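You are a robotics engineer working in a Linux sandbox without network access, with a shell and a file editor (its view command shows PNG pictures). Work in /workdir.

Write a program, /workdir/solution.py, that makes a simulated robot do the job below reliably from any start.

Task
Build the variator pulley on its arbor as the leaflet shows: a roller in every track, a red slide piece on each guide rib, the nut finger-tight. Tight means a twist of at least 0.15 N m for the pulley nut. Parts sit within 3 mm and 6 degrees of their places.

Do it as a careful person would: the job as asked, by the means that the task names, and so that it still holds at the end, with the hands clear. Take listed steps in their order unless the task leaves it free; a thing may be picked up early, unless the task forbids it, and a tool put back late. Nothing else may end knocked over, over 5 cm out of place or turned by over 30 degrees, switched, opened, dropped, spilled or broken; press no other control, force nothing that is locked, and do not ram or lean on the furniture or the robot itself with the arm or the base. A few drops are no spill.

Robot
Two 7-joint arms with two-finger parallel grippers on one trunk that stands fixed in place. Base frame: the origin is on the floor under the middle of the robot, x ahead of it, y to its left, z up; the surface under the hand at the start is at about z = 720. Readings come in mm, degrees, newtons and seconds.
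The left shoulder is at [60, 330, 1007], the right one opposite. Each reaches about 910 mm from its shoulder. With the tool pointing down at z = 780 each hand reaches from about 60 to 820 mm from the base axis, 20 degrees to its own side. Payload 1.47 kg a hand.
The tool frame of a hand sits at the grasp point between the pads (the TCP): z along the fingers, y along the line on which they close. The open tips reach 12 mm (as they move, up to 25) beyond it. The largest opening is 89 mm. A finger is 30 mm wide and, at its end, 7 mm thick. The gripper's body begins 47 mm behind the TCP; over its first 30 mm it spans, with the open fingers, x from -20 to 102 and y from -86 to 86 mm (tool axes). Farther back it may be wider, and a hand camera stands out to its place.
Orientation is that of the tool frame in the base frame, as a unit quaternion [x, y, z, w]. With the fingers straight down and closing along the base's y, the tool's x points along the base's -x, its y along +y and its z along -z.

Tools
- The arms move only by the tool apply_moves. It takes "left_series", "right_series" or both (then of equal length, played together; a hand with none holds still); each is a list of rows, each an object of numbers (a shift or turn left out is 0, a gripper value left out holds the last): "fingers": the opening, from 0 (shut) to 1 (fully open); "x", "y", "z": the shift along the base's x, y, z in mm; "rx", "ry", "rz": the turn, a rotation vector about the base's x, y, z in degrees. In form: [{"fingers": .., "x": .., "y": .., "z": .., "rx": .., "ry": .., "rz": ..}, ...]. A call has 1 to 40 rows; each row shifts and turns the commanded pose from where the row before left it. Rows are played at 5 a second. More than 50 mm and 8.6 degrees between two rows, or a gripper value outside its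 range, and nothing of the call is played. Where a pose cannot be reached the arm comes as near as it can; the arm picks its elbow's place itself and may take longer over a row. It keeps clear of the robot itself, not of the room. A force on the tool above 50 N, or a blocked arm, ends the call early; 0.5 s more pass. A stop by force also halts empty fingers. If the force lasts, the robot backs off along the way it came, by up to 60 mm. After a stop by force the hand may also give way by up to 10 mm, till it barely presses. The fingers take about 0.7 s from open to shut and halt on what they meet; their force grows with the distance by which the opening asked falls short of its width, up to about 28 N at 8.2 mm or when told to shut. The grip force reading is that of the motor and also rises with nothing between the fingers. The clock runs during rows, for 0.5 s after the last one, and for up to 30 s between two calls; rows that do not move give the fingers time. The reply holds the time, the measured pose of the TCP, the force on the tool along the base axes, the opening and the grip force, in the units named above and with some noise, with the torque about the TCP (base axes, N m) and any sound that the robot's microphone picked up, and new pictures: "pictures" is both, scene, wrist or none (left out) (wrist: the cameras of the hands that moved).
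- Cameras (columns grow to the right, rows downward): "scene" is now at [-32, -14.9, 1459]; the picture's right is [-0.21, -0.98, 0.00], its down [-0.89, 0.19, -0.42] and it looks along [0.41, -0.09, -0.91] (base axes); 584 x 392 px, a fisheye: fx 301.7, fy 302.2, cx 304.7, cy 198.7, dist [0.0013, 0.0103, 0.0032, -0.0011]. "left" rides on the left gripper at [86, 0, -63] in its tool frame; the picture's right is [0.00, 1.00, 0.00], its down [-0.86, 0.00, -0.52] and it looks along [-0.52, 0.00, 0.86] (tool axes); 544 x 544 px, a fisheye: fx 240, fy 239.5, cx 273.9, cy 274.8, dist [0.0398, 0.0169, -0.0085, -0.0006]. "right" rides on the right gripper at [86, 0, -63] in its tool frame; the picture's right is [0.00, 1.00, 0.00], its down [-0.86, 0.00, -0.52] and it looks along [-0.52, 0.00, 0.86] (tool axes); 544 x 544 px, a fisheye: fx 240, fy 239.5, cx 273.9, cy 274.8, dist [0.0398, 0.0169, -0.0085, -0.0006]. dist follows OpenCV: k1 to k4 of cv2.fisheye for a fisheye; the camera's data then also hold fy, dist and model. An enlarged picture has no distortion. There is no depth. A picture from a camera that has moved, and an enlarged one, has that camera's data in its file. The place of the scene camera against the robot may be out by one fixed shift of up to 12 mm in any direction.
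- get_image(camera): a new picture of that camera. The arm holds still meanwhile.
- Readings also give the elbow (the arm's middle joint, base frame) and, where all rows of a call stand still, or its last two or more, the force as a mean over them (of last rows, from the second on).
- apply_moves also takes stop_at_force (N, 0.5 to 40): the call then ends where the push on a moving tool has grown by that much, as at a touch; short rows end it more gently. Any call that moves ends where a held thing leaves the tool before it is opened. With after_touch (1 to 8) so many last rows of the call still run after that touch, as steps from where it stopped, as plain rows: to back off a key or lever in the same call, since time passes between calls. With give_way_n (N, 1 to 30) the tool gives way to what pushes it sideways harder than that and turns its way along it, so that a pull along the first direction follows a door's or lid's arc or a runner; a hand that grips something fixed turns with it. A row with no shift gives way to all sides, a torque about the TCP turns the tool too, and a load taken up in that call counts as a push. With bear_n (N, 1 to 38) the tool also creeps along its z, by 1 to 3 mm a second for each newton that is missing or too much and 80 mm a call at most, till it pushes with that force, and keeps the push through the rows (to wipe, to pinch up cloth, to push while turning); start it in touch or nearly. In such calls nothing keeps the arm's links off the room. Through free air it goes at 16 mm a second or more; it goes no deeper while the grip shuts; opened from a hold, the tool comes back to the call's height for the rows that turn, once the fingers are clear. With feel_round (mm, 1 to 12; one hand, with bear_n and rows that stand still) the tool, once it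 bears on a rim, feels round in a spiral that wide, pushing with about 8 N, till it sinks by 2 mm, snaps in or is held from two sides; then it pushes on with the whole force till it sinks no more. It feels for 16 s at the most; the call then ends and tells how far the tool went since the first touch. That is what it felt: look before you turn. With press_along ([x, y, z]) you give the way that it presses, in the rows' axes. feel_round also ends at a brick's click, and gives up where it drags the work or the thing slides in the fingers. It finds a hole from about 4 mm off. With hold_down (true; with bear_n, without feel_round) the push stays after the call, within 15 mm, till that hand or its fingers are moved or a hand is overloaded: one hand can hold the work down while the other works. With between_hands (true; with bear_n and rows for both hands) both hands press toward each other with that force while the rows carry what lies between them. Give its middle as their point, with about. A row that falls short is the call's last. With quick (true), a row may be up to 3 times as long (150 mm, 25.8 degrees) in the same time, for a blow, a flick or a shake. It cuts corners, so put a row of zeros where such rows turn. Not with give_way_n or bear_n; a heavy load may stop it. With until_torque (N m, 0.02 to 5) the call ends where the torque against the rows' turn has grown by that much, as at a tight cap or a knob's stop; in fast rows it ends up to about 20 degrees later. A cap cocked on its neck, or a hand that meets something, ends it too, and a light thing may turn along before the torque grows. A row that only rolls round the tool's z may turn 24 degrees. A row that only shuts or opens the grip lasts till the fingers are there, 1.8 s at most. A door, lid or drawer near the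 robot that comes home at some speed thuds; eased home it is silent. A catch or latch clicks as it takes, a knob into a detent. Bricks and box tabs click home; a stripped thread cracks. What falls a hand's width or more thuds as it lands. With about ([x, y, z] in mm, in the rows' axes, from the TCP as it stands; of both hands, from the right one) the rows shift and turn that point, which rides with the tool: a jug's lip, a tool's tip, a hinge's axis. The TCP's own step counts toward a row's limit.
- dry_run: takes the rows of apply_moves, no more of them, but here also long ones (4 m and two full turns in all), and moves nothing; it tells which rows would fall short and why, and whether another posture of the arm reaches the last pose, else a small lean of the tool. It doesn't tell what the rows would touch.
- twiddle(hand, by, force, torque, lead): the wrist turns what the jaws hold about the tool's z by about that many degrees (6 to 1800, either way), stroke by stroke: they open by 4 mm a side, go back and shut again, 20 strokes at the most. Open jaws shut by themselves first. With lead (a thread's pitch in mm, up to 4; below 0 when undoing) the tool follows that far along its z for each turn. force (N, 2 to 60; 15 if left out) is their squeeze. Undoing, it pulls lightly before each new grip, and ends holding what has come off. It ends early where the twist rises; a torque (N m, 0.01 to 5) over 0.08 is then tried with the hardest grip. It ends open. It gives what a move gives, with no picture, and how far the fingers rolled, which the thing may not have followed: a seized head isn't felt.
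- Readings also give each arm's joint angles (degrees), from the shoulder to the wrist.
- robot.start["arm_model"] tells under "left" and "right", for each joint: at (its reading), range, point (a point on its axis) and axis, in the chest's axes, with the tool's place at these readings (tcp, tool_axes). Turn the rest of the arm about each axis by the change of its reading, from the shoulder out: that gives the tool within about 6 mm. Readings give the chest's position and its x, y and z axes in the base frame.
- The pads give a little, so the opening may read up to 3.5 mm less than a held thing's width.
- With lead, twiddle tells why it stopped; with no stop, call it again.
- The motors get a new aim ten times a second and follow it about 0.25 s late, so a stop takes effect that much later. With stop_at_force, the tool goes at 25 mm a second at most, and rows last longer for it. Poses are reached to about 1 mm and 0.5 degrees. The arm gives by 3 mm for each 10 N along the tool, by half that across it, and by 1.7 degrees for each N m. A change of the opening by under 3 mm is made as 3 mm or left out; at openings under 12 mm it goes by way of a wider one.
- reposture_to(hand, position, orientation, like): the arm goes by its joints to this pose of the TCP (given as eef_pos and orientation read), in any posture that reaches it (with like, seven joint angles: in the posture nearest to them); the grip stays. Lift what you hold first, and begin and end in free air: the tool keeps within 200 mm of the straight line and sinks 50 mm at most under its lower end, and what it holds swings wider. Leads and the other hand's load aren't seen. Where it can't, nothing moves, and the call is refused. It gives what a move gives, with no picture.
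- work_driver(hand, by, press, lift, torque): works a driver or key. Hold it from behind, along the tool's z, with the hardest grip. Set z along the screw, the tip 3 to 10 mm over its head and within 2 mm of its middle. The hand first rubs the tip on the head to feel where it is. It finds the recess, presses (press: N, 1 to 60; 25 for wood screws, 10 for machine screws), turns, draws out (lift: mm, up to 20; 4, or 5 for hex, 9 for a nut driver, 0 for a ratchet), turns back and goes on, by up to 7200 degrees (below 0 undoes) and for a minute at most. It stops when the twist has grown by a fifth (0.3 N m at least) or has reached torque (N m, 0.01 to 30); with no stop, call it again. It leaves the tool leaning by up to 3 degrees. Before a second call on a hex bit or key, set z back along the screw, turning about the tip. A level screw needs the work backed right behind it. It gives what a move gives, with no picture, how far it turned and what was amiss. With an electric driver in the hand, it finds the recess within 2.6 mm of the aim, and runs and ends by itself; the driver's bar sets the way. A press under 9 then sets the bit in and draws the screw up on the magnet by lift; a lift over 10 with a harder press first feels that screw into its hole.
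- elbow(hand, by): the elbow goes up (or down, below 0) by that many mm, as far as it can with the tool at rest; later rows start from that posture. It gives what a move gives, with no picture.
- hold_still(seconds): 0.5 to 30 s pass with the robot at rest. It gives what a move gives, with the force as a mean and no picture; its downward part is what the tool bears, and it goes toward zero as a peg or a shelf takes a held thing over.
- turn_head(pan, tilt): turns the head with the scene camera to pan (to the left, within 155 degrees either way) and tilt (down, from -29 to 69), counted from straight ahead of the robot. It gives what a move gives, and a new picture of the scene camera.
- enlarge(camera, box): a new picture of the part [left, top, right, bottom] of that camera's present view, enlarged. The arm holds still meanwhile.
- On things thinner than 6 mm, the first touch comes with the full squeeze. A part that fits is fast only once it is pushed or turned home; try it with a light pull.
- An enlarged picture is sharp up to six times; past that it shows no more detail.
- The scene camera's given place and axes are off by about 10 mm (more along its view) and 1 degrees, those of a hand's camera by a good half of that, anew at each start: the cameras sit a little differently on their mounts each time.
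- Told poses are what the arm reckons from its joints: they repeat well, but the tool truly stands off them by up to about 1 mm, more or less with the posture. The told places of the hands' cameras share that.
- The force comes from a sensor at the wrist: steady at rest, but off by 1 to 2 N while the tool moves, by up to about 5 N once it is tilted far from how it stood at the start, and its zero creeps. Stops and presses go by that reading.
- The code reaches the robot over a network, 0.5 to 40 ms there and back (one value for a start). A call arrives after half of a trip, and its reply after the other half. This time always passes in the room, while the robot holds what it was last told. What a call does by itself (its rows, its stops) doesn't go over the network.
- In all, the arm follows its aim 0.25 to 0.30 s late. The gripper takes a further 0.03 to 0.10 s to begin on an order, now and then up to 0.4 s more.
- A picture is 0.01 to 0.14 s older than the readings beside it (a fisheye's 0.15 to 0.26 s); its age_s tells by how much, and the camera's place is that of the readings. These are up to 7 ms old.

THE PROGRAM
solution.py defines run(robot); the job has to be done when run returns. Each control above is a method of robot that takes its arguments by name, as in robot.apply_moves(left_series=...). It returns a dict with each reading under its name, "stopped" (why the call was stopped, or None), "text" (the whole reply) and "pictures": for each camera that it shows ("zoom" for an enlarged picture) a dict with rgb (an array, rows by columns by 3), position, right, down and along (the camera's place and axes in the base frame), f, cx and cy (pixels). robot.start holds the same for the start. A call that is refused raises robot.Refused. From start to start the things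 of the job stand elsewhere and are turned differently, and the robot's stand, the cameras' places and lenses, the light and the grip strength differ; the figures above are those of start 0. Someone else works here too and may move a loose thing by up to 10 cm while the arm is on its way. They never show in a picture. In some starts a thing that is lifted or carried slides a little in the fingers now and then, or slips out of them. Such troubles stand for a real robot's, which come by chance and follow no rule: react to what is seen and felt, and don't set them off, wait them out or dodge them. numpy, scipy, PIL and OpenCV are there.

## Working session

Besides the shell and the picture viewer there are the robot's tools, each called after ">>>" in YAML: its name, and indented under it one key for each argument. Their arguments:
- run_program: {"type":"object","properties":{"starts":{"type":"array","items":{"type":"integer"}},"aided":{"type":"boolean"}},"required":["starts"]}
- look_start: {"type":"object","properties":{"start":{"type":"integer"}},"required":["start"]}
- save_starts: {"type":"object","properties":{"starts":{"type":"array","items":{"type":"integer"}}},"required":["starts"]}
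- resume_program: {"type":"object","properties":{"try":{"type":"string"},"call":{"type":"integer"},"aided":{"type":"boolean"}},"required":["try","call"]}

Start 0 reads:
clock: 0.0
left_eef_pos: [388.7, 47.4, 1078.6]
left_orientation: [-0.002, 1.0, 0.0, 0.0]
left_force: [0.0, 0.0, 0.0]
left_wrist_torque: [0.0, 0.0, 0.0]
left_grip_width: 88.8
left_grasp_force: 0.1
left_joint angles: [36.9, -8.8, 3.4, 108.2, 0.5, 80.6, -139.6]
left_elbow: [64.0, 323.3, 1304.8]
right_eef_pos: [447.0, -358.5, 1008.0]
right_orientation: [0.0, 1.0, 0.0, 0.001]
right_force: [0.0, 0.0, 0.0]
right_wrist_torque: [0.0, 0.0, 0.0]
right_grip_width: 88.8
right_grasp_force: 0.1
right_joint angles: [77.4, -48.1, -60.4, 124.5, -40.5, 85.6, -148.5]
right_elbow: [61.0, -536.0, 1222.2]
chest position: [0.1, 0.2, 1007.0]
chest axes: [[1.0, -0.0001, 0.0], [0.0001, 1.0, 0.0], [0.0, 0.0, 1.0]]
head pan, tilt: [-12.0, 65.3]
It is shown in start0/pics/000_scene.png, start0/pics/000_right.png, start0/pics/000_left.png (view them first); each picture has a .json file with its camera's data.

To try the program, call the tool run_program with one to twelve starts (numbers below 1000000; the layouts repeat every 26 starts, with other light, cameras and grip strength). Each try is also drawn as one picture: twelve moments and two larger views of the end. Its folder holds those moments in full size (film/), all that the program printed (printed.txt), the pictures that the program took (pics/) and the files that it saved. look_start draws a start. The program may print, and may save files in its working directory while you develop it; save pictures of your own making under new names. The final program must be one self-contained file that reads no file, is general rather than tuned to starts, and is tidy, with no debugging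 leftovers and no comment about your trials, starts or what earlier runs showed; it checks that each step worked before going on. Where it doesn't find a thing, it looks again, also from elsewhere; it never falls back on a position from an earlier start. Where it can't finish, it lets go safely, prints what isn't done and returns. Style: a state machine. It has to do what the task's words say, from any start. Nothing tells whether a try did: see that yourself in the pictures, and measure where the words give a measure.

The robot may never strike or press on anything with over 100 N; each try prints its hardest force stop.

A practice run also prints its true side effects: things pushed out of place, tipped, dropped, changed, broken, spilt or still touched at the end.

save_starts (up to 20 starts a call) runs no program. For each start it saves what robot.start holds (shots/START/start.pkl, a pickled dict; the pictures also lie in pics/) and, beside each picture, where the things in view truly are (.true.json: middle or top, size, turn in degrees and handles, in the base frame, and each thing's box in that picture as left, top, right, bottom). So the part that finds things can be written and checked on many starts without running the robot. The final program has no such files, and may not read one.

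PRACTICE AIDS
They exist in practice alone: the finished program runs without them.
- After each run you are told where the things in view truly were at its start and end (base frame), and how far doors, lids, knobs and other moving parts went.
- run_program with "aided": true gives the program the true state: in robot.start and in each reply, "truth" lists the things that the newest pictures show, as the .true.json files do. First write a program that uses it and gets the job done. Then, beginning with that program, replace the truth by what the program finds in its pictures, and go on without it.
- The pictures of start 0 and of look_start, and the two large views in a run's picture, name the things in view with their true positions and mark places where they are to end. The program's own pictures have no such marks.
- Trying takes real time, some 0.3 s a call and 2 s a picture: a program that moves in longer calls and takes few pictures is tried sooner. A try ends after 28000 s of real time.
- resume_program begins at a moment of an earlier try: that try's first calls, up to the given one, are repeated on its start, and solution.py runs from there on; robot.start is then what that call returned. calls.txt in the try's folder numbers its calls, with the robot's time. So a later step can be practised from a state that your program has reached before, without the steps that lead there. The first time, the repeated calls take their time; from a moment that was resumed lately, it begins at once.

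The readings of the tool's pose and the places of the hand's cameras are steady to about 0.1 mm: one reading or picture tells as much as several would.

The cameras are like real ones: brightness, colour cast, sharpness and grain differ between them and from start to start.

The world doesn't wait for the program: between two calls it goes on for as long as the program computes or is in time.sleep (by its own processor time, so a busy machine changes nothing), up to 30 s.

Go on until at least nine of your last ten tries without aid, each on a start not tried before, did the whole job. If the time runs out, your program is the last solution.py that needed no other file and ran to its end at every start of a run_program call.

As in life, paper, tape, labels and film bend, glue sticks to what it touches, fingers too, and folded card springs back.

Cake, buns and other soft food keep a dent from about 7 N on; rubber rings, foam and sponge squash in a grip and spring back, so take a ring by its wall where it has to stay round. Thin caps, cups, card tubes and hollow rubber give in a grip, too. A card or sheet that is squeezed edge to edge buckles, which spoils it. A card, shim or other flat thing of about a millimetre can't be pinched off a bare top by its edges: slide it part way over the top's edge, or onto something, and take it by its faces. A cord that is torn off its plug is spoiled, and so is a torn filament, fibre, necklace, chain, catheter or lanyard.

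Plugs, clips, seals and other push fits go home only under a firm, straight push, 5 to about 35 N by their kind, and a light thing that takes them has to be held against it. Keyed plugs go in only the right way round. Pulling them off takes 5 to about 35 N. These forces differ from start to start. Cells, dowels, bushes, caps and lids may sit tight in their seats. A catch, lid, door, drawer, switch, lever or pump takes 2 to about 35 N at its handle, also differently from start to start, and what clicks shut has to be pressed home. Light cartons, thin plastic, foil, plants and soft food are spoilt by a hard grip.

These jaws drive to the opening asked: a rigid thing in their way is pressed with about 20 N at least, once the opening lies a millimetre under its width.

```bash
cd /workdir; ls -laR . | head -50; nproc; free -g; python3 -c "import cv2, numpy, scipy; print(cv2.__version__, numpy.__version__, scipy.__version__)"; pip list 2>/dev/null
```

```text
.:
total 16
drwxr-xr-x  4 agent agent 4096 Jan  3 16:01 .
drwxr-xr-x 22 root  root  4096 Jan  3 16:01 ..
drwxr-xr-x  2 agent agent 4096 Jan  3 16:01 pics
drwxr-xr-x  3 agent agent 4096 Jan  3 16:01 start0

./pics:
total 8
drwxr-xr-x 2 agent agent 4096 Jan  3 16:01 .
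drwxr-xr-x 4 agent agent 4096 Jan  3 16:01 ..

./start0:
total 12
drwxr-xr-x 3 agent agent 4096 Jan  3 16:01 .
drwxr-xr-x 4 agent agent 4096 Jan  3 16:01 ..
drwxr-xr-x 2 agent agent 4096 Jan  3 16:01 pics

./start0/pics:
total 1124
drwxr-xr-x 2 agent agent   4096 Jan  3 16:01 .
drwxr-xr-x 3 agent agent   4096 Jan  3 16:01 ..
-rw-r--r-- 1 agent agent    269 Jan  1  1970 000_left.json
-rw-r--r-- 1 agent agent 426721 Jan  1  1970 000_left.png
-rw-r--r-- 1 agent agent    270 Jan  1  1970 000_right.json
-rw-r--r-- 1 agent agent 390426 Jan  1  1970 000_right.png
-rw-r--r-- 1 agent agent    272 Jan  1  1970 000_scene.json
-rw-r--r-- 1 agent agent 303392 Jan  1  1970 000_scene.png
2
               total        used        free      shared  buff/cache   available
Mem:               3           0           3           0           0           3
Swap:              0           0           0
4.12.0 2.3.5 1.16.1
```

View /workdir/start0/pics/000_scene.png

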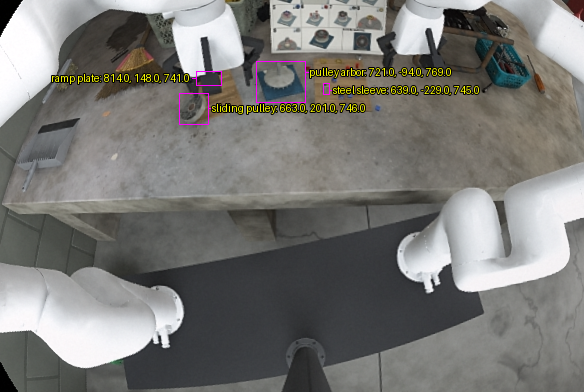

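View /workdir/start0/pics/000_right.png

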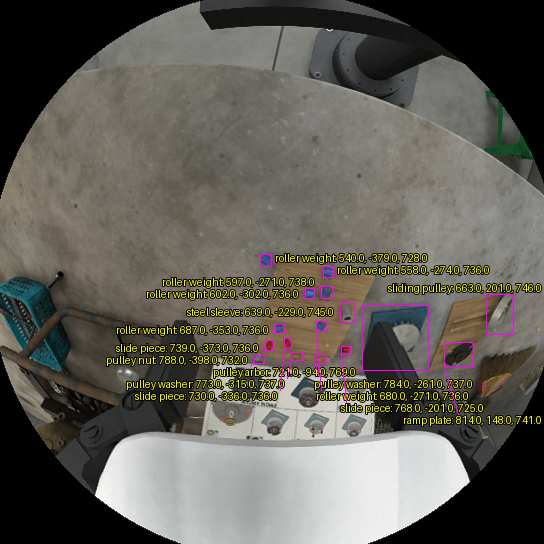

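View /workdir/start0/pics/000_left.png

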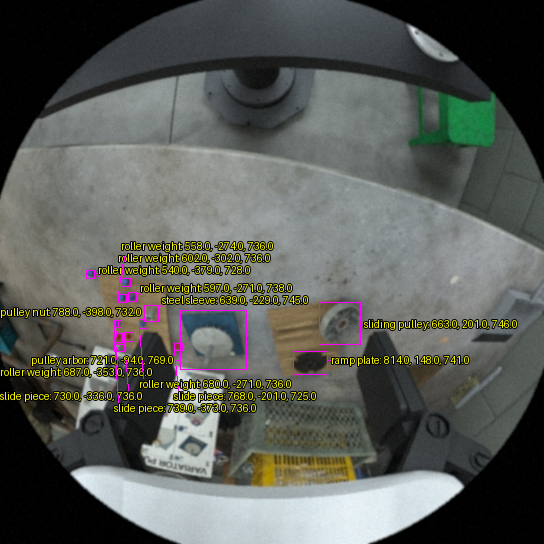

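>>> save_starts:
  starts: [0,1,2,3,4,5,6,7,8,9,10,11,12]

```text
shots/0: start.pkl, pics/000_scene.true.json, pics/000_right.true.json, pics/000_left.true.json
shots/1: start.pkl, pics/000_scene.true.json, pics/000_right.true.json, pics/000_left.true.json
shots/2: start.pkl, pics/000_scene.true.json, pics/000_right.true.json, pics/000_left.true.json
shots/3: start.pkl, pics/000_scene.true.json, pics/000_right.true.json, pics/000_left.true.json
shots/4: start.pkl, pics/000_scene.true.json, pics/000_right.true.json, pics/000_left.true.json
shots/5: start.pkl, pics/000_scene.true.json, pics/000_right.true.json, pics/000_left.true.json
shots/6: start.pkl, pics/000_scene.true.json, pics/000_right.true.json, pics/000_left.true.json
shots/7: start.pkl, pics/000_scene.true.json, pics/000_right.true.json, pics/000_left.true.json
shots/8: start.pkl, pics/000_scene.true.json, pics/000_right.true.json, pics/000_left.true.json
shots/9: start.pkl, pics/000_scene.true.json, pics/000_right.true.json, pics/000_left.true.json
shots/10: start.pkl, pics/000_scene.true.json, pics/000_right.true.json, pics/000_left.true.json
shots/11: start.pkl, pics/000_scene.true.json, pics/000_right.true.json, pics/000_left.true.json
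shots/12: start.pkl, pics/000_scene.true.json, pics/000_right.true.json, pics/000_left.true.json
```

```bash
cd /workdir; cat start0/pics/*.json; ls -R shots | head -40
```

```text
{"position": [302.8, 47.0, 1141.3], "right": [-0.0022, 1.0, -0.0003], "down": [0.8559, 0.002, 0.5172], "along": [0.5172, 0.0009, -0.8559], "f": 240.0, "cx": 273.9, "cy": 274.8, "fy": 239.5, "dist": [0.0398, 0.0169, -0.0085, -0.0006], "model": "fisheye", "age_s": 0.211}{"position": [360.2, -358.1, 1071.5], "right": [0.001, 1.0, 0.0009], "down": [0.8553, -0.0013, 0.5181], "along": [0.5181, 0.0003, -0.8553], "f": 240.0, "cx": 273.9, "cy": 274.8, "fy": 239.5, "dist": [0.0398, 0.0169, -0.0085, -0.0006], "model": "fisheye", "age_s": 0.221}{"position": [-32.0, -14.9, 1459.0], "right": [-0.2072, -0.9783, 0.0], "down": [-0.889, 0.1883, -0.4174], "along": [0.4083, -0.0865, -0.9087], "f": 301.7, "cx": 304.7, "cy": 198.7, "fy": 302.2, "dist": [0.0013, 0.0103, 0.0032, -0.0011], "model": "fisheye", "age_s": 0.211}shots:
0
1
10
11
12
2
3
4
5
6
7
8
9

shots/0:
pics
start.pkl

shots/0/pics:
000_left.json
000_left.png
000_left.true.json
000_right.json
000_right.png
000_right.true.json
000_scene.json
000_scene.png
000_scene.true.json

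shots/1:
pics
start.pkl

shots/1/pics:
000_left.json
000_left.png
000_left.true.json
000_right.json
000_right.png
```

>>> save_starts:
  starts: [13,14,15,16,17,18,19,20,21,22,23,24,25]

```text
shots/13: start.pkl, pics/000_scene.true.json, pics/000_right.true.json, pics/000_left.true.json
shots/14: start.pkl, pics/000_scene.true.json, pics/000_right.true.json, pics/000_left.true.json
shots/15: start.pkl, pics/000_scene.true.json, pics/000_right.true.json, pics/000_left.true.json
shots/16: start.pkl, pics/000_scene.true.json, pics/000_right.true.json, pics/000_left.true.json
shots/17: start.pkl, pics/000_scene.true.json, pics/000_right.true.json, pics/000_left.true.json
shots/18: start.pkl, pics/000_scene.true.json, pics/000_right.true.json, pics/000_left.true.json
shots/19: start.pkl, pics/000_scene.true.json, pics/000_right.true.json, pics/000_left.true.json
shots/20: start.pkl, pics/000_scene.true.json, pics/000_right.true.json, pics/000_left.true.json
shots/21: start.pkl, pics/000_scene.true.json, pics/000_right.true.json, pics/000_left.true.json
shots/22: start.pkl, pics/000_scene.true.json, pics/000_right.true.json, pics/000_left.true.json
shots/23: start.pkl, pics/000_scene.true.json, pics/000_right.true.json, pics/000_left.true.json
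shots/24: start.pkl, pics/000_scene.true.json, pics/000_right.true.json, pics/000_left.true.json
shots/25: start.pkl, pics/000_scene.true.json, pics/000_right.true.json, pics/000_left.true.json
```

```bash
cd /workdir; cat shots/0/pics/000_right.true.json; echo; python3 -c "
import pickle
d=pickle.load(open('shots/0/start.pkl','rb'))
for k,v in d.items():
    if k=='pictures':
        for kk,vv in v.items(): print(kk,{a:(b if a!='rgb' else b.shape) for a,b in vv.items()})
    else: print(k,':',v)
"
```

```text
{"time_s": 0.0, "things": [{"name": "pulley arbor", "centre": [721.0, -94.0, 769.0], "size": [130.0, 140.0, 98.0], "yaw": 95.0, "tilt": 0, "foot_top_z": [720.0, 818.0], "box": [362, 305, 428, 370]}, {"name": "pulley washer", "centre": [784.0, -261.0, 737.0], "size": [26.0, 26.0, 2.0], "yaw": -102.0, "tilt": 0, "foot_top_z": [736.0, 738.0], "box": [314, 355, 326, 363]}, {"name": "pulley washer", "centre": [773.0, -315.0, 737.0], "size": [26.0, 26.0, 2.0], "yaw": -102.0, "tilt": 0, "foot_top_z": [736.0, 738.0], "box": [291, 352, 303, 360]}, {"name": "steel sleeve", "centre": [639.0, -229.0, 745.0], "size": [20.0, 20.0, 30.0], "yaw": 80.0, "tilt": 14, "foot_top_z": [728.0, 762.0], "box": [340, 303, 354, 323]}, {"name": "sliding pulley", "centre": [663.0, 201.0, 746.0], "size": [100.0, 100.0, 30.0], "yaw": -115.0, "tilt": 24, "foot_top_z": [704.0, 788.0], "box": [486, 294, 513, 334]}, {"name": "roller weight", "centre": [597.0, -271.0, 738.0], "size": [13.0, 16.0, 16.0], "yaw": 170.0, "tilt": 18, "foot_top_z": [727.0, 748.0], "box": [321, 286, 332, 298]}, {"name": "roller weight", "centre": [540.0, -379.0, 728.0], "size": [13.0, 16.0, 16.0], "yaw": -126.0, "tilt": 0, "foot_top_z": [720.0, 736.0], "box": [260, 254, 271, 266]}, {"name": "roller weight", "centre": [602.0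, -302.0, 736.0], "size": [13.0, 16.0, 16.0], "yaw": -102.0, "tilt": 115, "foot_top_z": [725.0, 747.0], "box": [305, 288, 314, 298]}, {"name": "roller weight", "centre": [687.0, -353.0, 736.0], "size": [13.0, 16.0, 16.0], "yaw": 104.0, "tilt": 6, "foot_top_z": [727.0, 745.0], "box": [275, 324, 284, 333]}, {"name": "roller weight", "centre": [558.0, -274.0, 736.0], "size": [13.0, 16.0, 16.0], "yaw": -108.0, "tilt": 6, "foot_top_z": [727.0, 745.0], "box": [323, 266, 333, 277]}, {"name": "roller weight", "centre": [680.0, -271.0, 736.0], "size": [13.0, 16.0, 16.0], "yaw": 159.0, "tilt": 6, "foot_top_z": [727.0, 745.0], "box": [316, 321, 326, 331]}, {"name": "slide piece", "centre": [768.0, -201.0, 725.0], "size": [11.0, 13.0, 16.0], "yaw": 79.0, "tilt": 90, "foot_top_z": [720.0, 731.0], "box": [341, 346, 351, 354]}, {"name": "slide piece", "centre": [730.0, -336.0, 736.0], "size": [11.0, 13.0, 16.0], "yaw": 113.0, "tilt": 0, "foot_top_z": [728.0, 744.0], "box": [284, 338, 291, 348]}, {"name": "slide piece", "centre": [739.0, -373.0, 736.0], "size": [11.0, 13.0, 16.0], "yaw": 65.0, "tilt": 0, "foot_top_z": [728.0, 744.0], "box": [265, 340, 273, 351]}, {"name": "ramp plate", "centre": [814.0, 148.0, 741.0], "size": [90.0, 90.0, 11.0], "yaw": -80.0, "tilt": 0, "foot_top_z": [736.0, 747.0], "box": [444, 342, 473, 367]}, {"name": "pulley nut", "centre": [788.0, -398.0, 732.0], "size": [25.0, 25.0, 13.0], "yaw": 69.0, "tilt": 31, "foot_top_z": [719.0, 745.0], "box": [254, 355, 264, 363]}]}
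stopped : None
text : clock: 0.0
left_eef_pos: [388.7, 47.4, 1078.6]
left_orientation: [-0.002, 1.0, 0.0, 0.0]
left_force: [0.0, 0.0, 0.0]
left_wrist_torque: [0.0, 0.0, 0.0]
left_grip_width: 88.8
left_grasp_force: 0.1
left_joint angles: [36.9, -8.8, 3.4, 108.2, 0.5, 80.6, -139.6]
left_elbow: [64.0, 323.3, 1304.8]
right_eef_pos: [447.0, -358.5, 1008.0]
right_orientation: [0.0, 1.0, 0.0, 0.001]
right_force: [0.0, 0.0, 0.0]
right_wrist_torque: [0.0, 0.0, 0.0]
right_grip_width: 88.8
right_grasp_force: 0.1
right_joint angles: [77.4, -48.1, -60.4, 124.5, -40.5, 85.6, -148.5]
right_elbow: [61.0, -536.0, 1222.2]
chest position: [0.1, 0.2, 1007.0]
chest axes: [[1.0, -0.0001, 0.0], [0.0001, 1.0, 0.0], [0.0, 0.0, 1.0]]
head pan, tilt: [-12.0, 65.3]
clock : 0.0
left_eef_pos : [388.7, 47.4, 1078.6]
left_orientation : [-0.002, 1.0, 0.0, 0.0]
left_force : [0.0, 0.0, 0.0]
left_wrist_torque : [0.0, 0.0, 0.0]
left_grip_width : 88.8
left_grasp_force : 0.1
left_joint angles : [36.9, -8.8, 3.4, 108.2, 0.5, 80.6, -139.6]
left_elbow : [64.0, 323.3, 1304.8]
right_eef_pos : [447.0, -358.5, 1008.0]
right_orientation : [0.0, 1.0, 0.0, 0.001]
right_force : [0.0, 0.0, 0.0]
right_wrist_torque : [0.0, 0.0, 0.0]
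right_grip_width : 88.8
right_grasp_force : 0.1
right_joint angles : [77.4, -48.1, -60.4, 124.5, -40.5, 85.6, -148.5]
right_elbow : [61.0, -536.0, 1222.2]
chest position : [0.1, 0.2, 1007.0]
chest axes : [[1.0, -0.0001, 0.0], [0.0001, 1.0, 0.0], [0.0, 0.0, 1.0]]
head pan, tilt : [-12.0, 65.3]
scene {'position': array([ -32. ,  -14.9, 1459. ]), 'right': array([-0.2072, -0.9783,  0.    ]), 'down': array([-0.889 ,  0.1883, -0.4174]), 'along': array([ 0.4083, -0.0865, -0.9087]), 'f': 301.7, 'cx': 304.7, 'cy': 198.7, 'fy': 302.2, 'dist': array([ 0.0013,  0.0103,  0.0032, -0.0011]), 'model': 'fisheye', 'age_s': 0.211, 'rgb': (392, 584, 3)}
right {'position': array([ 360.2, -358.1, 1071.5]), 'right': array([1.e-03, 1.e+00, 9.e-04]), 'down': array([ 0.8553, -0.0013,  0.5181]), 'along': array([ 5.181e-01,  3.000e-04, -8.553e-01]), 'f': 240.0, 'cx': 273.9, 'cy': 274.8, 'fy': 239.5, 'dist': array([ 0.0398,  0.0169, -0.0085, -0.0006]), 'model': 'fisheye', 'age_s': 0.221, 'rgb': (544, 544, 3)}
left {'position': array([ 302.8,   47. , 1141.3]), 'right': array([-2.2e-03,  1.0e+00, -3.0e-04]), 'down': array([0.8559, 0.002 , 0.5172]), 'along': array([ 0.5172,  0.0009, -0.8559]), 'f': 240.0, 'cx': 273.9, 'cy': 274.8, 'fy': 239.5, 'dist': array([ 0.0398,  0.0169, -0.0085, -0.0006]), 'model': 'fisheye', 'age_s': 0.211, 'rgb': (544, 544, 3)}
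arm_model : {'left': {'at': [36.95, -8.85, 3.4, 108.18, 0.54, 80.65, -139.58], 'range': [[-175.0, 175.0], [-116.0, 118.0], [-175.0, 175.0], [-3.0, 181.0], [-175.0, 175.0], [-95.0, 178.0], [-175.0, 175.0]], 'point': [[60.0, 330.0, 0.0], [60.0, 330.0, 0.0], [24.0, 357.1, 289.5], [63.5, 323.5, 297.6], [330.7, 96.6, 318.4], [330.7, 96.6, 318.4], [388.7, 47.5, 221.5]], 'axis': [[0.0, 0.0, -1.0], [0.6011, 0.7992, 0.0], [0.1229, -0.0925, -0.9881], [0.6469, 0.7626, 0.0091], [-0.7534, 0.6372, 0.1623], [0.6457, 0.7636, -0.0002], [0.0, 0.0003, 1.0]], 'slides': [False, False, False, False, False, False, False], 'tcp': [388.7, 47.4, 71.7], 'tool_axes': [[-1.0, -0.0034, 0.0], [-0.0034, 1.0, -0.0003], [0.0, -0.0003, -1.0]]}, 'right': {'at': [77.44, -48.14, -60.43, 124.52, -40.5, 85.61, -148.49], 'range': [[-175.0, 175.0], [-116.0, 118.0], [-175.0, 175.0], [-3.0, 181.0], [-175.0, 175.0], [-95.0, 178.0], [-175.0, 175.0]], 'point': [[60.0, -330.0, 0.0], [60.0, -330.0, 0.0], [12.5, -543.0, 195.5], [60.9, -536.1, 214.8], [382.2, -398.2, 247.8], [382.2, -398.2, 247.8], [447.1, -358.4, 150.9]], 'axis': [[0.0, 0.0, 1.0], [-0.9761, 0.2175, 0.0], [-0.162, -0.727, 0.6673], [-0.3555, 0.6738, 0.6478], [0.8502, 0.521, -0.0753], [-0.5224, 0.8527, 0.0002], [0.0009, 0.0008, -1.0]], 'slides': [False, False, False, False, False, False, False], 'tcp': [447.2, -358.3, 1.1], 'tool_axes': [[-1.0, 0.0002, -0.0009], [0.0002, 1.0, 0.0008], [0.0009, 0.0008, -1.0]]}}
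```

```bash
cd /workdir; cat > /tmp/lst.py <<'E'
import json,glob,pickle,sys
for s in map(int,sys.argv[1:]):
    seen={}
    for f in glob.glob(f'shots/{s}/pics/*.true.json'):
        for t in json.load(open(f))['things']:
            seen[(t['name'],tuple(t['centre']))]=t
    d=pickle.load(open(f'shots/{s}/start.pkl','rb'))
    print('== start',s,d['left_eef_pos'],d['right_eef_pos'],d['head pan, tilt'], d['chest position'])
    for k in sorted(seen):
        t=seen[k]
        print('  ',t['name'],[int(c) for c in t['centre']],[int(c) for c in t['size']],int(t['yaw']),t['tilt'],[int(c) for c in t['foot_top_z']], {a:b for a,b in t.items() if a not in('name','centre','size','yaw','tilt','foot_top_z','box')} or '')
E
python3 /tmp/lst.py 0 1 2 3 4 5
```

```text
== start 0 [388.7, 47.4, 1078.6] [447.0, -358.5, 1008.0] [-12.0, 65.3] [0.1, 0.2, 1007.0]
   pulley arbor [721, -94, 769] [130, 140, 98] 95 0 [720, 818] 
   pulley nut [788, -398, 732] [25, 25, 13] 69 31 [719, 745] 
   pulley washer [773, -315, 737] [26, 26, 2] -102 0 [736, 738] 
   pulley washer [784, -261, 737] [26, 26, 2] -102 0 [736, 738] 
   ramp plate [814, 148, 741] [90, 90, 11] -80 0 [736, 747] 
   roller weight [540, -379, 728] [13, 16, 16] -126 0 [720, 736] 
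   roller weight [558, -274, 736] [13, 16, 16] -108 6 [727, 745] 
   roller weight [597, -271, 738] [13, 16, 16] 170 18 [727, 748] 
   roller weight [602, -302, 736] [13, 16, 16] -102 115 [725, 747] 
   roller weight [680, -271, 736] [13, 16, 16] 159 6 [727, 745] 
   roller weight [687, -353, 736] [13, 16, 16] 104 6 [727, 745] 
   slide piece [730, -336, 736] [11, 13, 16] 113 0 [728, 744] 
   slide piece [739, -373, 736] [11, 13, 16] 65 0 [728, 744] 
   slide piece [768, -201, 725] [11, 13, 16] 79 90 [720, 731] 
   sliding pulley [663, 201, 746] [100, 100, 30] -115 24 [704, 788] 
   steel sleeve [639, -229, 745] [20, 20, 30] 80 14 [728, 762] 
== start 1 [446.6, 121.7, 1036.9] [412.0, -211.6, 1023.3] [28.1, 44.8] [0.1, 0.0, 1006.9]
   pulley arbor [655, 135, 769] [130, 140, 98] -116 0 [720, 818] 
   pulley nut [694, -85, 734] [25, 25, 13] 31 0 [728, 741] 
   pulley washer [751, -89, 737] [26, 26, 2] -96 0 [736, 738] 
   pulley washer [757, -34, 737] [26, 26, 2] -96 0 [736, 738] 
   ramp plate [751, 348, 741] [90, 90, 11] -93 0 [736, 747] 
   roller weight [507, -59, 726] [13, 16, 16] 156 90 [720, 733] 
   roller weight [556, -84, 737] [13, 16, 16] 126 14 [728, 747] 
   roller weight [623, 12, 736] [13, 16, 16] 152 6 [727, 745] 
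   roller weight [624, -120, 736] [13, 16, 16] -18 6 [727, 745] 
   roller weight [679, 0, 736] [13, 16, 16] -137 170 [727, 745] 
   roller weight [754, 0, 736] [13, 16, 16] 100 6 [727, 745] 
   slide piece [651, -70, 736] [11, 13, 16] 158 0 [728, 744] 
   slide piece [710, -155, 736] [11, 13, 16] -23 0 [728, 744] 
   slide piece [758, -195, 725] [11, 13, 16] -11 90 [720, 731] 
   sliding pulley [595, 342, 749] [100, 100, 30] 54 18 [712, 785] 
   steel sleeve [544, -168, 735] [20, 20, 30] -66 0 [720, 750] 
== start 2 [462.0, -13.1, 1054.0] [406.4, -346.0, 1044.7] [-14.7, 48.7] [-0.2, -0.0, 1007.1]
   pulley arbor [675, -136, 769] [130, 140, 98] -14 0 [720, 818] 
   pulley nut [720, -385, 734] [25, 25, 13] -101 0 [728, 741] 
   pulley washer [773, -349, 737] [26, 26, 2] -101 0 [736, 738] 
   pulley washer [783, -295, 737] [26, 26, 2] -101 0 [736, 738] 
   ramp plate [836, 43, 741] [90, 90, 11] -105 0 [736, 747] 
   roller weight [524, -281, 728] [13, 16, 16] -64 6 [719, 737] 
   roller weight [558, -214, 728] [13, 16, 16] -71 0 [720, 736] 
   roller weight [632, -427, 728] [13, 16, 16] 157 0 [720, 736] 
   roller weight [672, -248, 736] [13, 16, 16] 159 6 [727, 745] 
   roller weight [714, -317, 736] [13, 16, 16] 36 6 [727, 745] 
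   roller weight [747, -419, 736] [13, 16, 16] 6 6 [727, 745] 
   slide piece [526, -333, 728] [11, 13, 16] -62 0 [720, 736] 
   slide piece [608, -309, 733] [11, 13, 16] 84 90 [728, 739] 
   slide piece [712, -256, 736] [11, 13, 16] -91 0 [728, 744] 
   sliding pulley [715, 130, 751] [100, 100, 30] 58 0 [736, 766] 
   steel sleeve [584, -252, 745] [20, 20, 30] -165 0 [730, 761] 
== start 3 [426.5, 178.8, 1017.0] [418.7, -197.6, 1060.2] [4.3, 55.8] [0.2, -0.1, 1007.0]
   pulley arbor [669, 101, 769] [130, 140, 98] -82 0 [720, 818] 
   pulley board [664, 307, 728] [160, 250, 16] -103 0 [720, 736] 
   pulley nut [562, -128, 732] [25, 25, 13] -127 33 [717, 747] 
   pulley washer [785, -51, 737] [26, 26, 2] -84 0 [736, 738] 
   pulley washer [791, -106, 737] [26, 26, 2] -84 0 [736, 738] 
   ramp plate [726, 292, 741] [90, 90, 11] -103 0 [736, 747] 
   roller weight [599, -40, 736] [13, 16, 16] -172 6 [727, 745] 
   roller weight [618, -156, 736] [13, 16, 16] -66 109 [726, 746] 
   roller weight [623, -228, 726] [13, 16, 16] 112 90 [720, 733] 
   roller weight [642, -109, 736] [13, 16, 16] -84 31 [725, 747] 
   roller weight [748, -103, 736] [13, 16, 16] -137 6 [727, 745] 
   roller weight [795, 8, 726] [13, 16, 16] -87 90 [720, 733] 
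   slide piece [552, -81, 725] [11, 13, 16] 24 90 [720, 731] 
   slide piece [743, -138, 736] [11, 13, 16] 110 0 [728, 744] 
   sliding pulley [562, 286, 748] [100, 100, 30] 90 17 [715, 780] 
   steel sleeve [671, -147, 743] [20, 20, 30] 83 0 [728, 758] 
== start 4 [433.9, 160.3, 1005.2] [410.2, -214.6, 1062.9] [33.8, 58.6] [-0.1, -0.0, 1006.9]
   pulley arbor [646, 136, 769] [130, 140, 98] -93 0 [720, 818] 
   pulley nut [726, -197, 733] [25, 25, 13] -136 37 [717, 748] 
   pulley washer [721, -102, 737] [26, 26, 2] -96 0 [736, 738] 
   pulley washer [727, -47, 737] [26, 26, 2] -96 0 [736, 738] 
   ramp plate [680, 327, 741] [90, 90, 11] -121 0 [736, 747] 
   roller weight [475, -166, 728] [13, 16, 16] -17 0 [720, 736] 
   roller weight [529, -55, 737] [13, 16, 16] -38 49 [725, 750] 
   roller weight [588, 49, 728] [13, 16, 16] 46 94 [719, 737] 
   roller weight [622, -101, 736] [13, 16, 16] -10 6 [727, 745] 
   roller weight [666, -77, 736] [13, 16, 16] 22 6 [727, 745] 
   roller weight [751, -153, 728] [13, 16, 16] 98 0 [720, 736] 
   slide piece [608, -191, 728] [11, 13, 16] 40 0 [720, 736] 
   slide piece [663, -106, 736] [11, 13, 16] -175 0 [728, 744] 
   slide piece [691, 12, 726] [11, 13, 16] 10 90 [720, 733] 
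   sliding pulley [547, 368, 751] [100, 100, 30] -41 5 [731, 771] 
   steel sleeve [469, -90, 730] [20, 20, 30] 83 90 [716, 744] 
== start 5 [459.7, -56.5, 999.0] [424.1, -479.3, 1065.1] [-1.0, 57.1] [0.1, 0.0, 1007.1]
   oil filler plug [748, -715, 1005] [29, 29, 37] -102 90 [991, 1020] 
   pulley arbor [684, -135, 769] [130, 140, 98] -153 0 [720, 818] 
   pulley nut [646, -448, 731] [25, 25, 13] -81 26 [718, 744] 
   pulley washer [748, -369, 737] [26, 26, 2] -102 0 [736, 738] 
   pulley washer [760, -316, 737] [26, 26, 2] -102 0 [736, 738] 
   ramp plate [808, 65, 741] [90, 90, 11] -107 0 [736, 747] 
   roller weight [545, -432, 726] [13, 16, 16] 99 90 [720, 733] 
   roller weight [568, -221, 728] [13, 16, 16] -116 112 [718, 738] 
   roller weight [590, -444, 728] [13, 16, 16] 170 71 [718, 738] 
   roller weight [671, -405, 736] [13, 16, 16] 122 6 [727, 745] 
   roller weight [742, -430, 736] [13, 16, 16] -3 6 [727, 745] 
   roller weight [800, -307, 728] [13, 16, 16] -35 0 [720, 736] 
   slide piece [536, -353, 737] [11, 13, 16] -58 11 [728, 747] 
   slide piece [689, -344, 736] [11, 13, 16] -137 0 [728, 744] 
   sliding pulley [616, 135, 739] [100, 100, 30] -118 15 [709, 769] 
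   steel sleeve [489, -379, 730] [20, 20, 30] -103 90 [718, 741] 
```

>>> look_start:
  start: 1

```text
clock: 0.0
left_eef_pos: [446.6, 121.7, 1036.9]
left_orientation: [0.0, 1.0, 0.0, 0.0]
left_force: [0.0, 0.0, 0.0]
left_wrist_torque: [0.0, 0.0, 0.0]
left_grip_width: 88.8
left_grasp_force: 0.0
left_joint angles: [44.5, -8.0, -15.1, 113.8, -2.2, 73.9, -149.9]
left_elbow: [75.9, 333.0, 1304.1]
right_eef_pos: [412.0, -211.6, 1023.3]
right_orientation: [0.001, 1.0, -0.001, 0.0]
right_force: [0.0, 0.0, 0.0]
right_wrist_torque: [0.0, 0.0, 0.0]
right_grip_width: 88.8
right_grasp_force: 0.1
right_joint angles: [65.1, -27.6, -38.4, 127.6, -17.3, 75.3, -145.4]
right_elbow: [48.0, -433.8, 1286.1]
chest position: [0.1, 0.0, 1006.9]
chest axes: [[1.0, 0.0002, 0.0], [-0.0002, 1.0, 0.0], [0.0, 0.0, 1.0]]
head pan, tilt: [28.1, 44.8]
pictures: runs/003_start1/pics/000_scene.png, runs/003_start1/pics/000_right.png, runs/003_start1/pics/000_left.png
```

View /workdir/runs/003_start1/pics/000_scene.png

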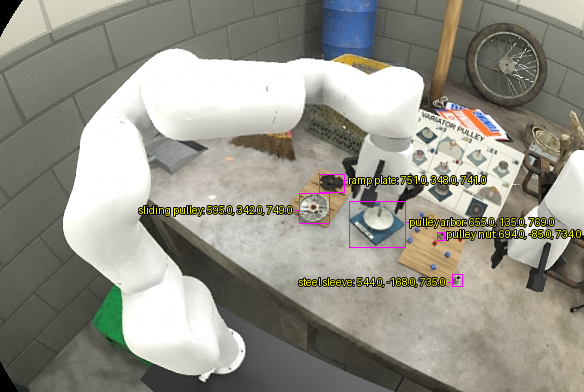

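```bash
cd /workdir; python3 /tmp/lst.py 6 7 8 9 10 11 12 13 14 15 16 17 18 19 20 21 22 23 24 25 | grep -v roller | grep -v "slide piece"
```

```text
== start 6 [451.3, 102.9, 983.5] [389.5, -249.7, 1047.0] [3.6, 66.0] [0.1, 0.0, 1007.1]
   pulley arbor [698, -27, 769] [130, 140, 98] -13 0 [720, 818] 
   pulley nut [559, -127, 731] [25, 25, 13] -86 27 [719, 744] 
   pulley washer [760, -265, 737] [26, 26, 2] -101 0 [736, 738] 
   pulley washer [771, -211, 737] [26, 26, 2] -101 0 [736, 738] 
   ramp plate [800, 170, 741] [90, 90, 11] -110 0 [736, 747] 
   sliding pulley [620, 268, 740] [100, 100, 30] -33 16 [709, 771] 
   steel sleeve [612, -244, 745] [20, 20, 30] -127 16 [727, 763] 
== start 7 [462.4, -21.5, 974.0] [435.8, -469.6, 1005.9] [13.0, 62.7] [-0.1, 0.2, 1007.2]
   oil filler plug [725, -654, 1005] [29, 29, 37] -103 90 [991, 1020] 
   pulley arbor [697, -95, 769] [130, 140, 98] 141 0 [720, 818] 
   pulley nut [662, -379, 734] [25, 25, 13] 85 0 [728, 741] 
   pulley washer [731, -309, 737] [26, 26, 2] -103 0 [736, 738] 
   ramp plate [818, 177, 741] [90, 90, 11] -80 0 [736, 747] 
   sliding pulley [645, 145, 744] [100, 100, 30] 103 5 [724, 764] 
   steel sleeve [595, -394, 730] [20, 20, 30] 165 90 [716, 743] 
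== start 8 [424.5, 185.1, 1060.8] [426.6, -177.9, 1005.6] [4.3, 51.3] [0.1, 0.0, 1006.9]
   pulley arbor [702, 160, 769] [130, 140, 98] -128 0 [720, 818] 
   pulley nut [703, -138, 734] [25, 25, 13] -54 0 [728, 741] 
   pulley washer [738, 6, 737] [26, 26, 2] -84 0 [736, 738] 
   pulley washer [744, -48, 737] [26, 26, 2] -84 0 [736, 738] 
   ramp plate [666, 356, 741] [90, 90, 11] -84 0 [736, 747] 
   sliding pulley [457, 324, 738] [100, 100, 30] -165 10 [714, 761] 
   steel sleeve [521, 35, 730] [20, 20, 30] -176 90 [718, 741] 
== start 9 [393.0, 244.7, 1049.4] [447.7, -116.1, 978.4] [25.4, 50.3] [0.2, -0.1, 1007.1]
   pulley arbor [685, 208, 769] [130, 140, 98] -162 0 [720, 818] 
   pulley nut [582, -92, 730] [25, 25, 13] -28 20 [719, 742] 
   pulley washer [741, -9, 737] [26, 26, 2] -97 0 [736, 738] 
   pulley washer [748, 45, 737] [26, 26, 2] -97 0 [736, 738] 
   ramp plate [770, 418, 741] [90, 90, 11] -96 0 [736, 747] 
   sliding pulley [598, 438, 744] [100, 100, 30] 121 6 [723, 766] 
   steel sleeve [750, -73, 743] [20, 20, 30] 29 0 [728, 758] 
== start 10 [490.0, 253.4, 984.2] [412.3, -211.0, 1045.7] [8.3, 53.5] [-0.1, 0.1, 1007.0]
   pulley arbor [676, 181, 769] [130, 140, 98] 6 0 [720, 818] 
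   pulley nut [628, -34, 734] [25, 25, 13] -164 0 [728, 741] 
   pulley washer [705, 18, 737] [26, 26, 2] -89 0 [736, 738] 
   pulley washer [706, -37, 737] [26, 26, 2] -89 0 [736, 738] 
   ramp plate [691, 379, 741] [90, 90, 11] -107 0 [736, 747] 
   sliding pulley [537, 464, 745] [100, 100, 30] 145 7 [724, 766] 
   steel sleeve [562, -98, 745] [20, 20, 30] 67 1 [730, 761] 
== start 11 [409.0, 216.5, 1061.5] [485.8, -252.1, 1016.0] [27.3, 53.6] [-0.0, -0.1, 1007.0]
   oil filler plug [765, -382, 1005] [29, 29, 37] -91 90 [991, 1020] 
   pulley arbor [635, 166, 769] [130, 140, 98] 68 0 [720, 818] 
   pulley nut [512, -114, 736] [25, 25, 13] -73 8 [728, 744] 
   pulley washer [700, -42, 737] [26, 26, 2] -91 0 [736, 738] 
   pulley washer [701, 13, 737] [26, 26, 2] -91 0 [736, 738] 
   ramp plate [709, 426, 741] [90, 90, 11] -64 0 [736, 747] 
   sliding pulley [596, 339, 751] [100, 100, 30] 136 0 [736, 766] 
   steel sleeve [645, -52, 743] [20, 20, 30] -97 0 [728, 758] 
== start 12 [457.9, 65.9, 981.3] [370.1, -277.6, 1077.5] [8.8, 68.8] [0.2, -0.0, 1006.8]
   pulley arbor [726, -63, 769] [130, 140, 98] -10 0 [720, 818] 
   pulley nut [523, -349, 731] [25, 25, 13] 69 25 [719, 743] 
   pulley washer [743, -271, 737] [26, 26, 2] -95 0 [736, 738] 
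   pulley washer [748, -216, 737] [26, 26, 2] -95 0 [736, 738] 
   ramp plate [805, 150, 741] [90, 90, 11] -94 0 [736, 747] 
   sliding pulley [625, 164, 744] [100, 100, 30] 29 4 [724, 763] 
   steel sleeve [554, -183, 745] [20, 20, 30] 168 0 [730, 760] 
== start 13 [384.0, 258.5, 1078.6] [388.9, -46.3, 1076.3] [9.5, 59.1] [0.1, 0.0, 1006.9]
   pulley arbor [682, 347, 769] [130, 140, 98] 88 0 [720, 818] 
   pulley nut [777, 73, 734] [25, 25, 13] 44 0 [728, 741] 
   pulley washer [757, 184, 737] [26, 26, 2] -79 0 [736, 738] 
   pulley washer [767, 130, 737] [26, 26, 2] -79 0 [736, 738] 
   ramp plate [656, 527, 741] [90, 90, 11] -79 0 [736, 747] 
   sliding pulley [461, 448, 739] [100, 100, 30] 79 15 [707, 770] 
   steel sleeve [727, 88, 743] [20, 20, 30] -163 0 [728, 758] 
== start 14 [390.4, 29.2, 1078.3] [385.5, -310.2, 1011.5] [23.9, 50.1] [0.0, 0.1, 1006.9]
   pulley arbor [720, -56, 769] [130, 140, 98] -71 0 [720, 818] 
   pulley nut [611, -307, 737] [25, 25, 13] 154 10 [727, 746] 
   pulley washer [752, -269, 737] [26, 26, 2] -96 0 [736, 738] 
   pulley washer [758, -214, 737] [26, 26, 2] -96 0 [736, 738] 
   ramp plate [757, 131, 741] [90, 90, 11] -103 0 [736, 747] 
   sliding pulley [632, 253, 744] [100, 100, 30] 171 22 [710, 778] 
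   steel sleeve [736, -386, 730] [20, 20, 30] 174 90 [716, 743] 
== start 15 [413.7, 208.5, 1052.1] [452.6, -95.9, 988.1] [34.7, 32.3] [-0.0, 0.0, 1007.1]
   pulley arbor [620, 230, 769] [130, 140, 98] -78 0 [720, 818] 
   pulley nut [555, 111, 726] [25, 25, 13] -53 0 [720, 733] 
   pulley washer [690, 68, 737] [26, 26, 2] -88 0 [736, 738] 
   pulley washer [691, 13, 737] [26, 26, 2] -88 0 [736, 738] 
   ramp plate [621, 412, 741] [90, 90, 11] -92 0 [736, 747] 
   sliding pulley [465, 427, 748] [100, 100, 30] -23 18 [714, 782] 
   steel sleeve [443, 10, 730] [20, 20, 30] -85 90 [718, 741] 
== start 16 [443.4, 131.5, 986.8] [395.7, -240.4, 1050.2] [4.7, 54.4] [-0.1, 0.1, 1006.9]
   pulley arbor [585, 55, 769] [130, 140, 98] -19 0 [720, 818] 
   pulley nut [704, -219, 734] [25, 25, 13] -136 0 [728, 741] 
   pulley washer [712, -92, 737] [26, 26, 2] -87 0 [736, 738] 
   pulley washer [714, -147, 737] [26, 26, 2] -87 0 [736, 738] 
   ramp plate [658, 280, 741] [90, 90, 11] -82 0 [736, 747] 
   sliding pulley [450, 267, 739] [100, 100, 30] -95 15 [707, 770] 
   steel sleeve [633, -202, 743] [20, 20, 30] -116 0 [728, 758] 
== start 17 [384.8, 70.9, 1076.1] [372.8, -274.2, 1074.2] [32.4, 40.5] [0.1, -0.0, 1007.1]
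   pulley arbor [625, 70, 769] [130, 140, 98] -97 0 [720, 818] 
   pulley nut [728, -39, 731] [25, 25, 13] 63 25 [718, 744] 
   pulley washer [718, -137, 737] [26, 26, 2] -93 0 [736, 738] 
   pulley washer [720, -82, 737] [26, 26, 2] -93 0 [736, 738] 
   ramp plate [704, 258, 741] [90, 90, 11] -93 0 [736, 747] 
   sliding pulley [512, 336, 741] [100, 100, 30] 96 18 [709, 774] 
   steel sleeve [735, -210, 743] [20, 20, 30] 155 0 [728, 758] 
== start 18 [459.4, 58.1, 1002.6] [468.3, -307.7, 978.4] [-18.6, 39.2] [-0.0, 0.0, 1007.1]
   pulley arbor [758, -6, 769] [130, 140, 98] -68 0 [720, 818] 
   pulley nut [578, -162, 737] [25, 25, 13] -95 0 [730, 743] 
   pulley washer [771, -215, 737] [26, 26, 2] -92 0 [736, 738] 
   pulley washer [774, -160, 737] [26, 26, 2] -92 0 [736, 738] 
   ramp plate [775, 224, 741] [90, 90, 11] -80 0 [736, 747] 
   sliding pulley [567, 270, 740] [100, 100, 30] 23 16 [706, 774] 
   steel sleeve [770, -273, 743] [20, 20, 30] -25 0 [728, 758] 
== start 19 [473.8, 247.7, 1015.6] [429.7, -170.7, 1027.4] [18.2, 36.5] [-0.1, 0.1, 1007.1]
   pulley arbor [633, 128, 769] [130, 140, 98] 172 0 [720, 818] 
   pulley nut [514, -93, 734] [25, 25, 13] -174 0 [728, 741] 
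   pulley washer [735, -20, 737] [26, 26, 2] -88 0 [736, 738] 
   pulley washer [737, -75, 737] [26, 26, 2] -88 0 [736, 738] 
   ramp plate [727, 331, 741] [90, 90, 11] -100 0 [736, 747] 
   sliding pulley [537, 402, 740] [100, 100, 30] -108 17 [709, 771] 
   steel sleeve [634, -65, 743] [20, 20, 30] 6 0 [728, 758] 
== start 20 [390.6, 30.3, 1057.2] [401.1, -331.9, 1078.5] [-11.1, 55.5] [0.2, -0.2, 1007.0]
   pulley arbor [682, 16, 769] [130, 140, 98] -70 0 [720, 818] 
   pulley nut [733, -264, 731] [25, 25, 13] -27 25 [719, 744] 
   pulley washer [707, -195, 737] [26, 26, 2] -96 0 [736, 738] 
   pulley washer [713, -140, 737] [26, 26, 2] -96 0 [736, 738] 
   ramp plate [783, 248, 741] [90, 90, 11] -93 0 [736, 747] 
   sliding pulley [585, 264, 741] [100, 100, 30] -11 17 [709, 772] 
   steel sleeve [663, -185, 743] [20, 20, 30] -10 0 [728, 758] 
== start 21 [428.1, 176.9, 1001.4] [440.6, -243.9, 992.4] [6.5, 43.5] [-0.1, -0.0, 1007.1]
   pulley arbor [708, 111, 769] [130, 140, 98] -25 0 [720, 818] 
   pulley nut [673, -77, 734] [25, 25, 13] -23 0 [728, 741] 
   pulley washer [759, -107, 737] [26, 26, 2] -98 0 [736, 738] 
   ramp plate [853, 306, 741] [90, 90, 11] -100 0 [736, 747] 
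   sliding pulley [662, 402, 739] [100, 100, 30] 124 16 [706, 773] 
   steel sleeve [594, -78, 743] [20, 20, 30] 22 0 [728, 758] 
== start 22 [455.5, 200.2, 1068.8] [519.8, -303.4, 1025.3] [0.2, 57.8] [0.1, -0.1, 1007.1]
   pulley arbor [660, 133, 769] [130, 140, 98] -79 0 [720, 818] 
   pulley nut [662, -179, 726] [25, 25, 13] 151 0 [720, 733] 
   pulley washer [749, -7, 737] [26, 26, 2] -82 0 [736, 738] 
   pulley washer [757, -62, 737] [26, 26, 2] -82 0 [736, 738] 
   ramp plate [645, 352, 741] [90, 90, 11] -87 0 [736, 747] 
   sliding pulley [503, 301, 751] [100, 100, 30] -29 0 [736, 766] 
   steel sleeve [703, -55, 743] [20, 20, 30] 49 0 [728, 758] 
== start 23 [421.0, 192.1, 1045.9] [416.4, -201.1, 1045.3] [22.2, 31.4] [-0.1, 0.2, 1007.0]
   pulley arbor [664, 178, 769] [130, 140, 98] -13 0 [720, 818] 
   pulley nut [532, 46, 731] [25, 25, 13] 50 27 [718, 745] 
   pulley washer [701, -51, 737] [26, 26, 2] -90 0 [736, 738] 
   pulley washer [701, 4, 737] [26, 26, 2] -90 0 [736, 738] 
   ramp plate [663, 372, 741] [90, 90, 11] -95 0 [736, 747] 
   sliding pulley [464, 425, 739] [100, 100, 30] 94 16 [709, 770] 
   steel sleeve [605, -40, 743] [20, 20, 30] -72 0 [728, 758] 
== start 24 [393.2, 245.8, 1073.8] [493.8, -194.4, 979.1] [30.8, 39.0] [0.1, 0.1, 1007.0]
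   cover bolt [882, -329, 916] [17, 17, 56] 94 85 [901, 930] 
   pulley arbor [615, 209, 769] [130, 140, 98] 116 0 [720, 818] 
   pulley nut [679, -41, 734] [25, 25, 13] 120 0 [728, 741] 
   pulley washer [755, 66, 737] [26, 26, 2] -81 0 [736, 738] 
   ramp plate [612, 413, 741] [90, 90, 11] -74 0 [736, 747] 
   sliding pulley [479, 428, 751] [100, 100, 30] 100 0 [736, 766] 
   steel sleeve [621, 95, 730] [20, 20, 30] -168 90 [718, 741] 
== start 25 [520.2, 88.9, 988.9] [387.9, -251.5, 1072.1] [14.1, 54.5] [-0.0, -0.1, 1007.0]
   pulley arbor [635, 96, 769] [130, 140, 98] -30 0 [720, 818] 
   pulley nut [477, -114, 731] [25, 25, 13] 120 23 [718, 743] 
   pulley washer [712, -116, 737] [26, 26, 2] -91 0 [736, 738] 
   pulley washer [712, -61, 737] [26, 26, 2] -91 0 [736, 738] 
   ramp plate [649, 352, 741] [90, 90, 11] -79 0 [736, 747] 
   sliding pulley [523, 320, 751] [100, 100, 30] 68 2 [734, 768] 
   steel sleeve [709, -199, 743] [20, 20, 30] 70 0 [728, 758] 
```

```bash
cd /workdir; cat > solution.py <<'E'
import numpy as np
from PIL import Image
def run(robot):
    print(dir(robot))
    print(robot.start.get('truth'))
    rows=[{'y':40,'x':-10}]*6
    rr=[{'y':-20,'x':-10}]*6
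    r=robot.apply_moves(left_series=rows,right_series=rr)
    print(r['text'])
    r=robot.turn_head(pan=-8,tilt=35)
    print(r['text'])
    print({k:v for k,v in r['pictures']['scene'].items() if k!='rgb'})
    for box in ([200,100,400,280],[250,130,310,190],[300,130,360,190],[250,180,310,240],[300,180,360,240]):
        r=robot.enlarge(camera='scene',box=box)
        print(r['text'])
        print({k:(v if k!='rgb' else v.shape) for k,v in r['pictures']['zoom'].items()})
E
```

```text
(no output)
```

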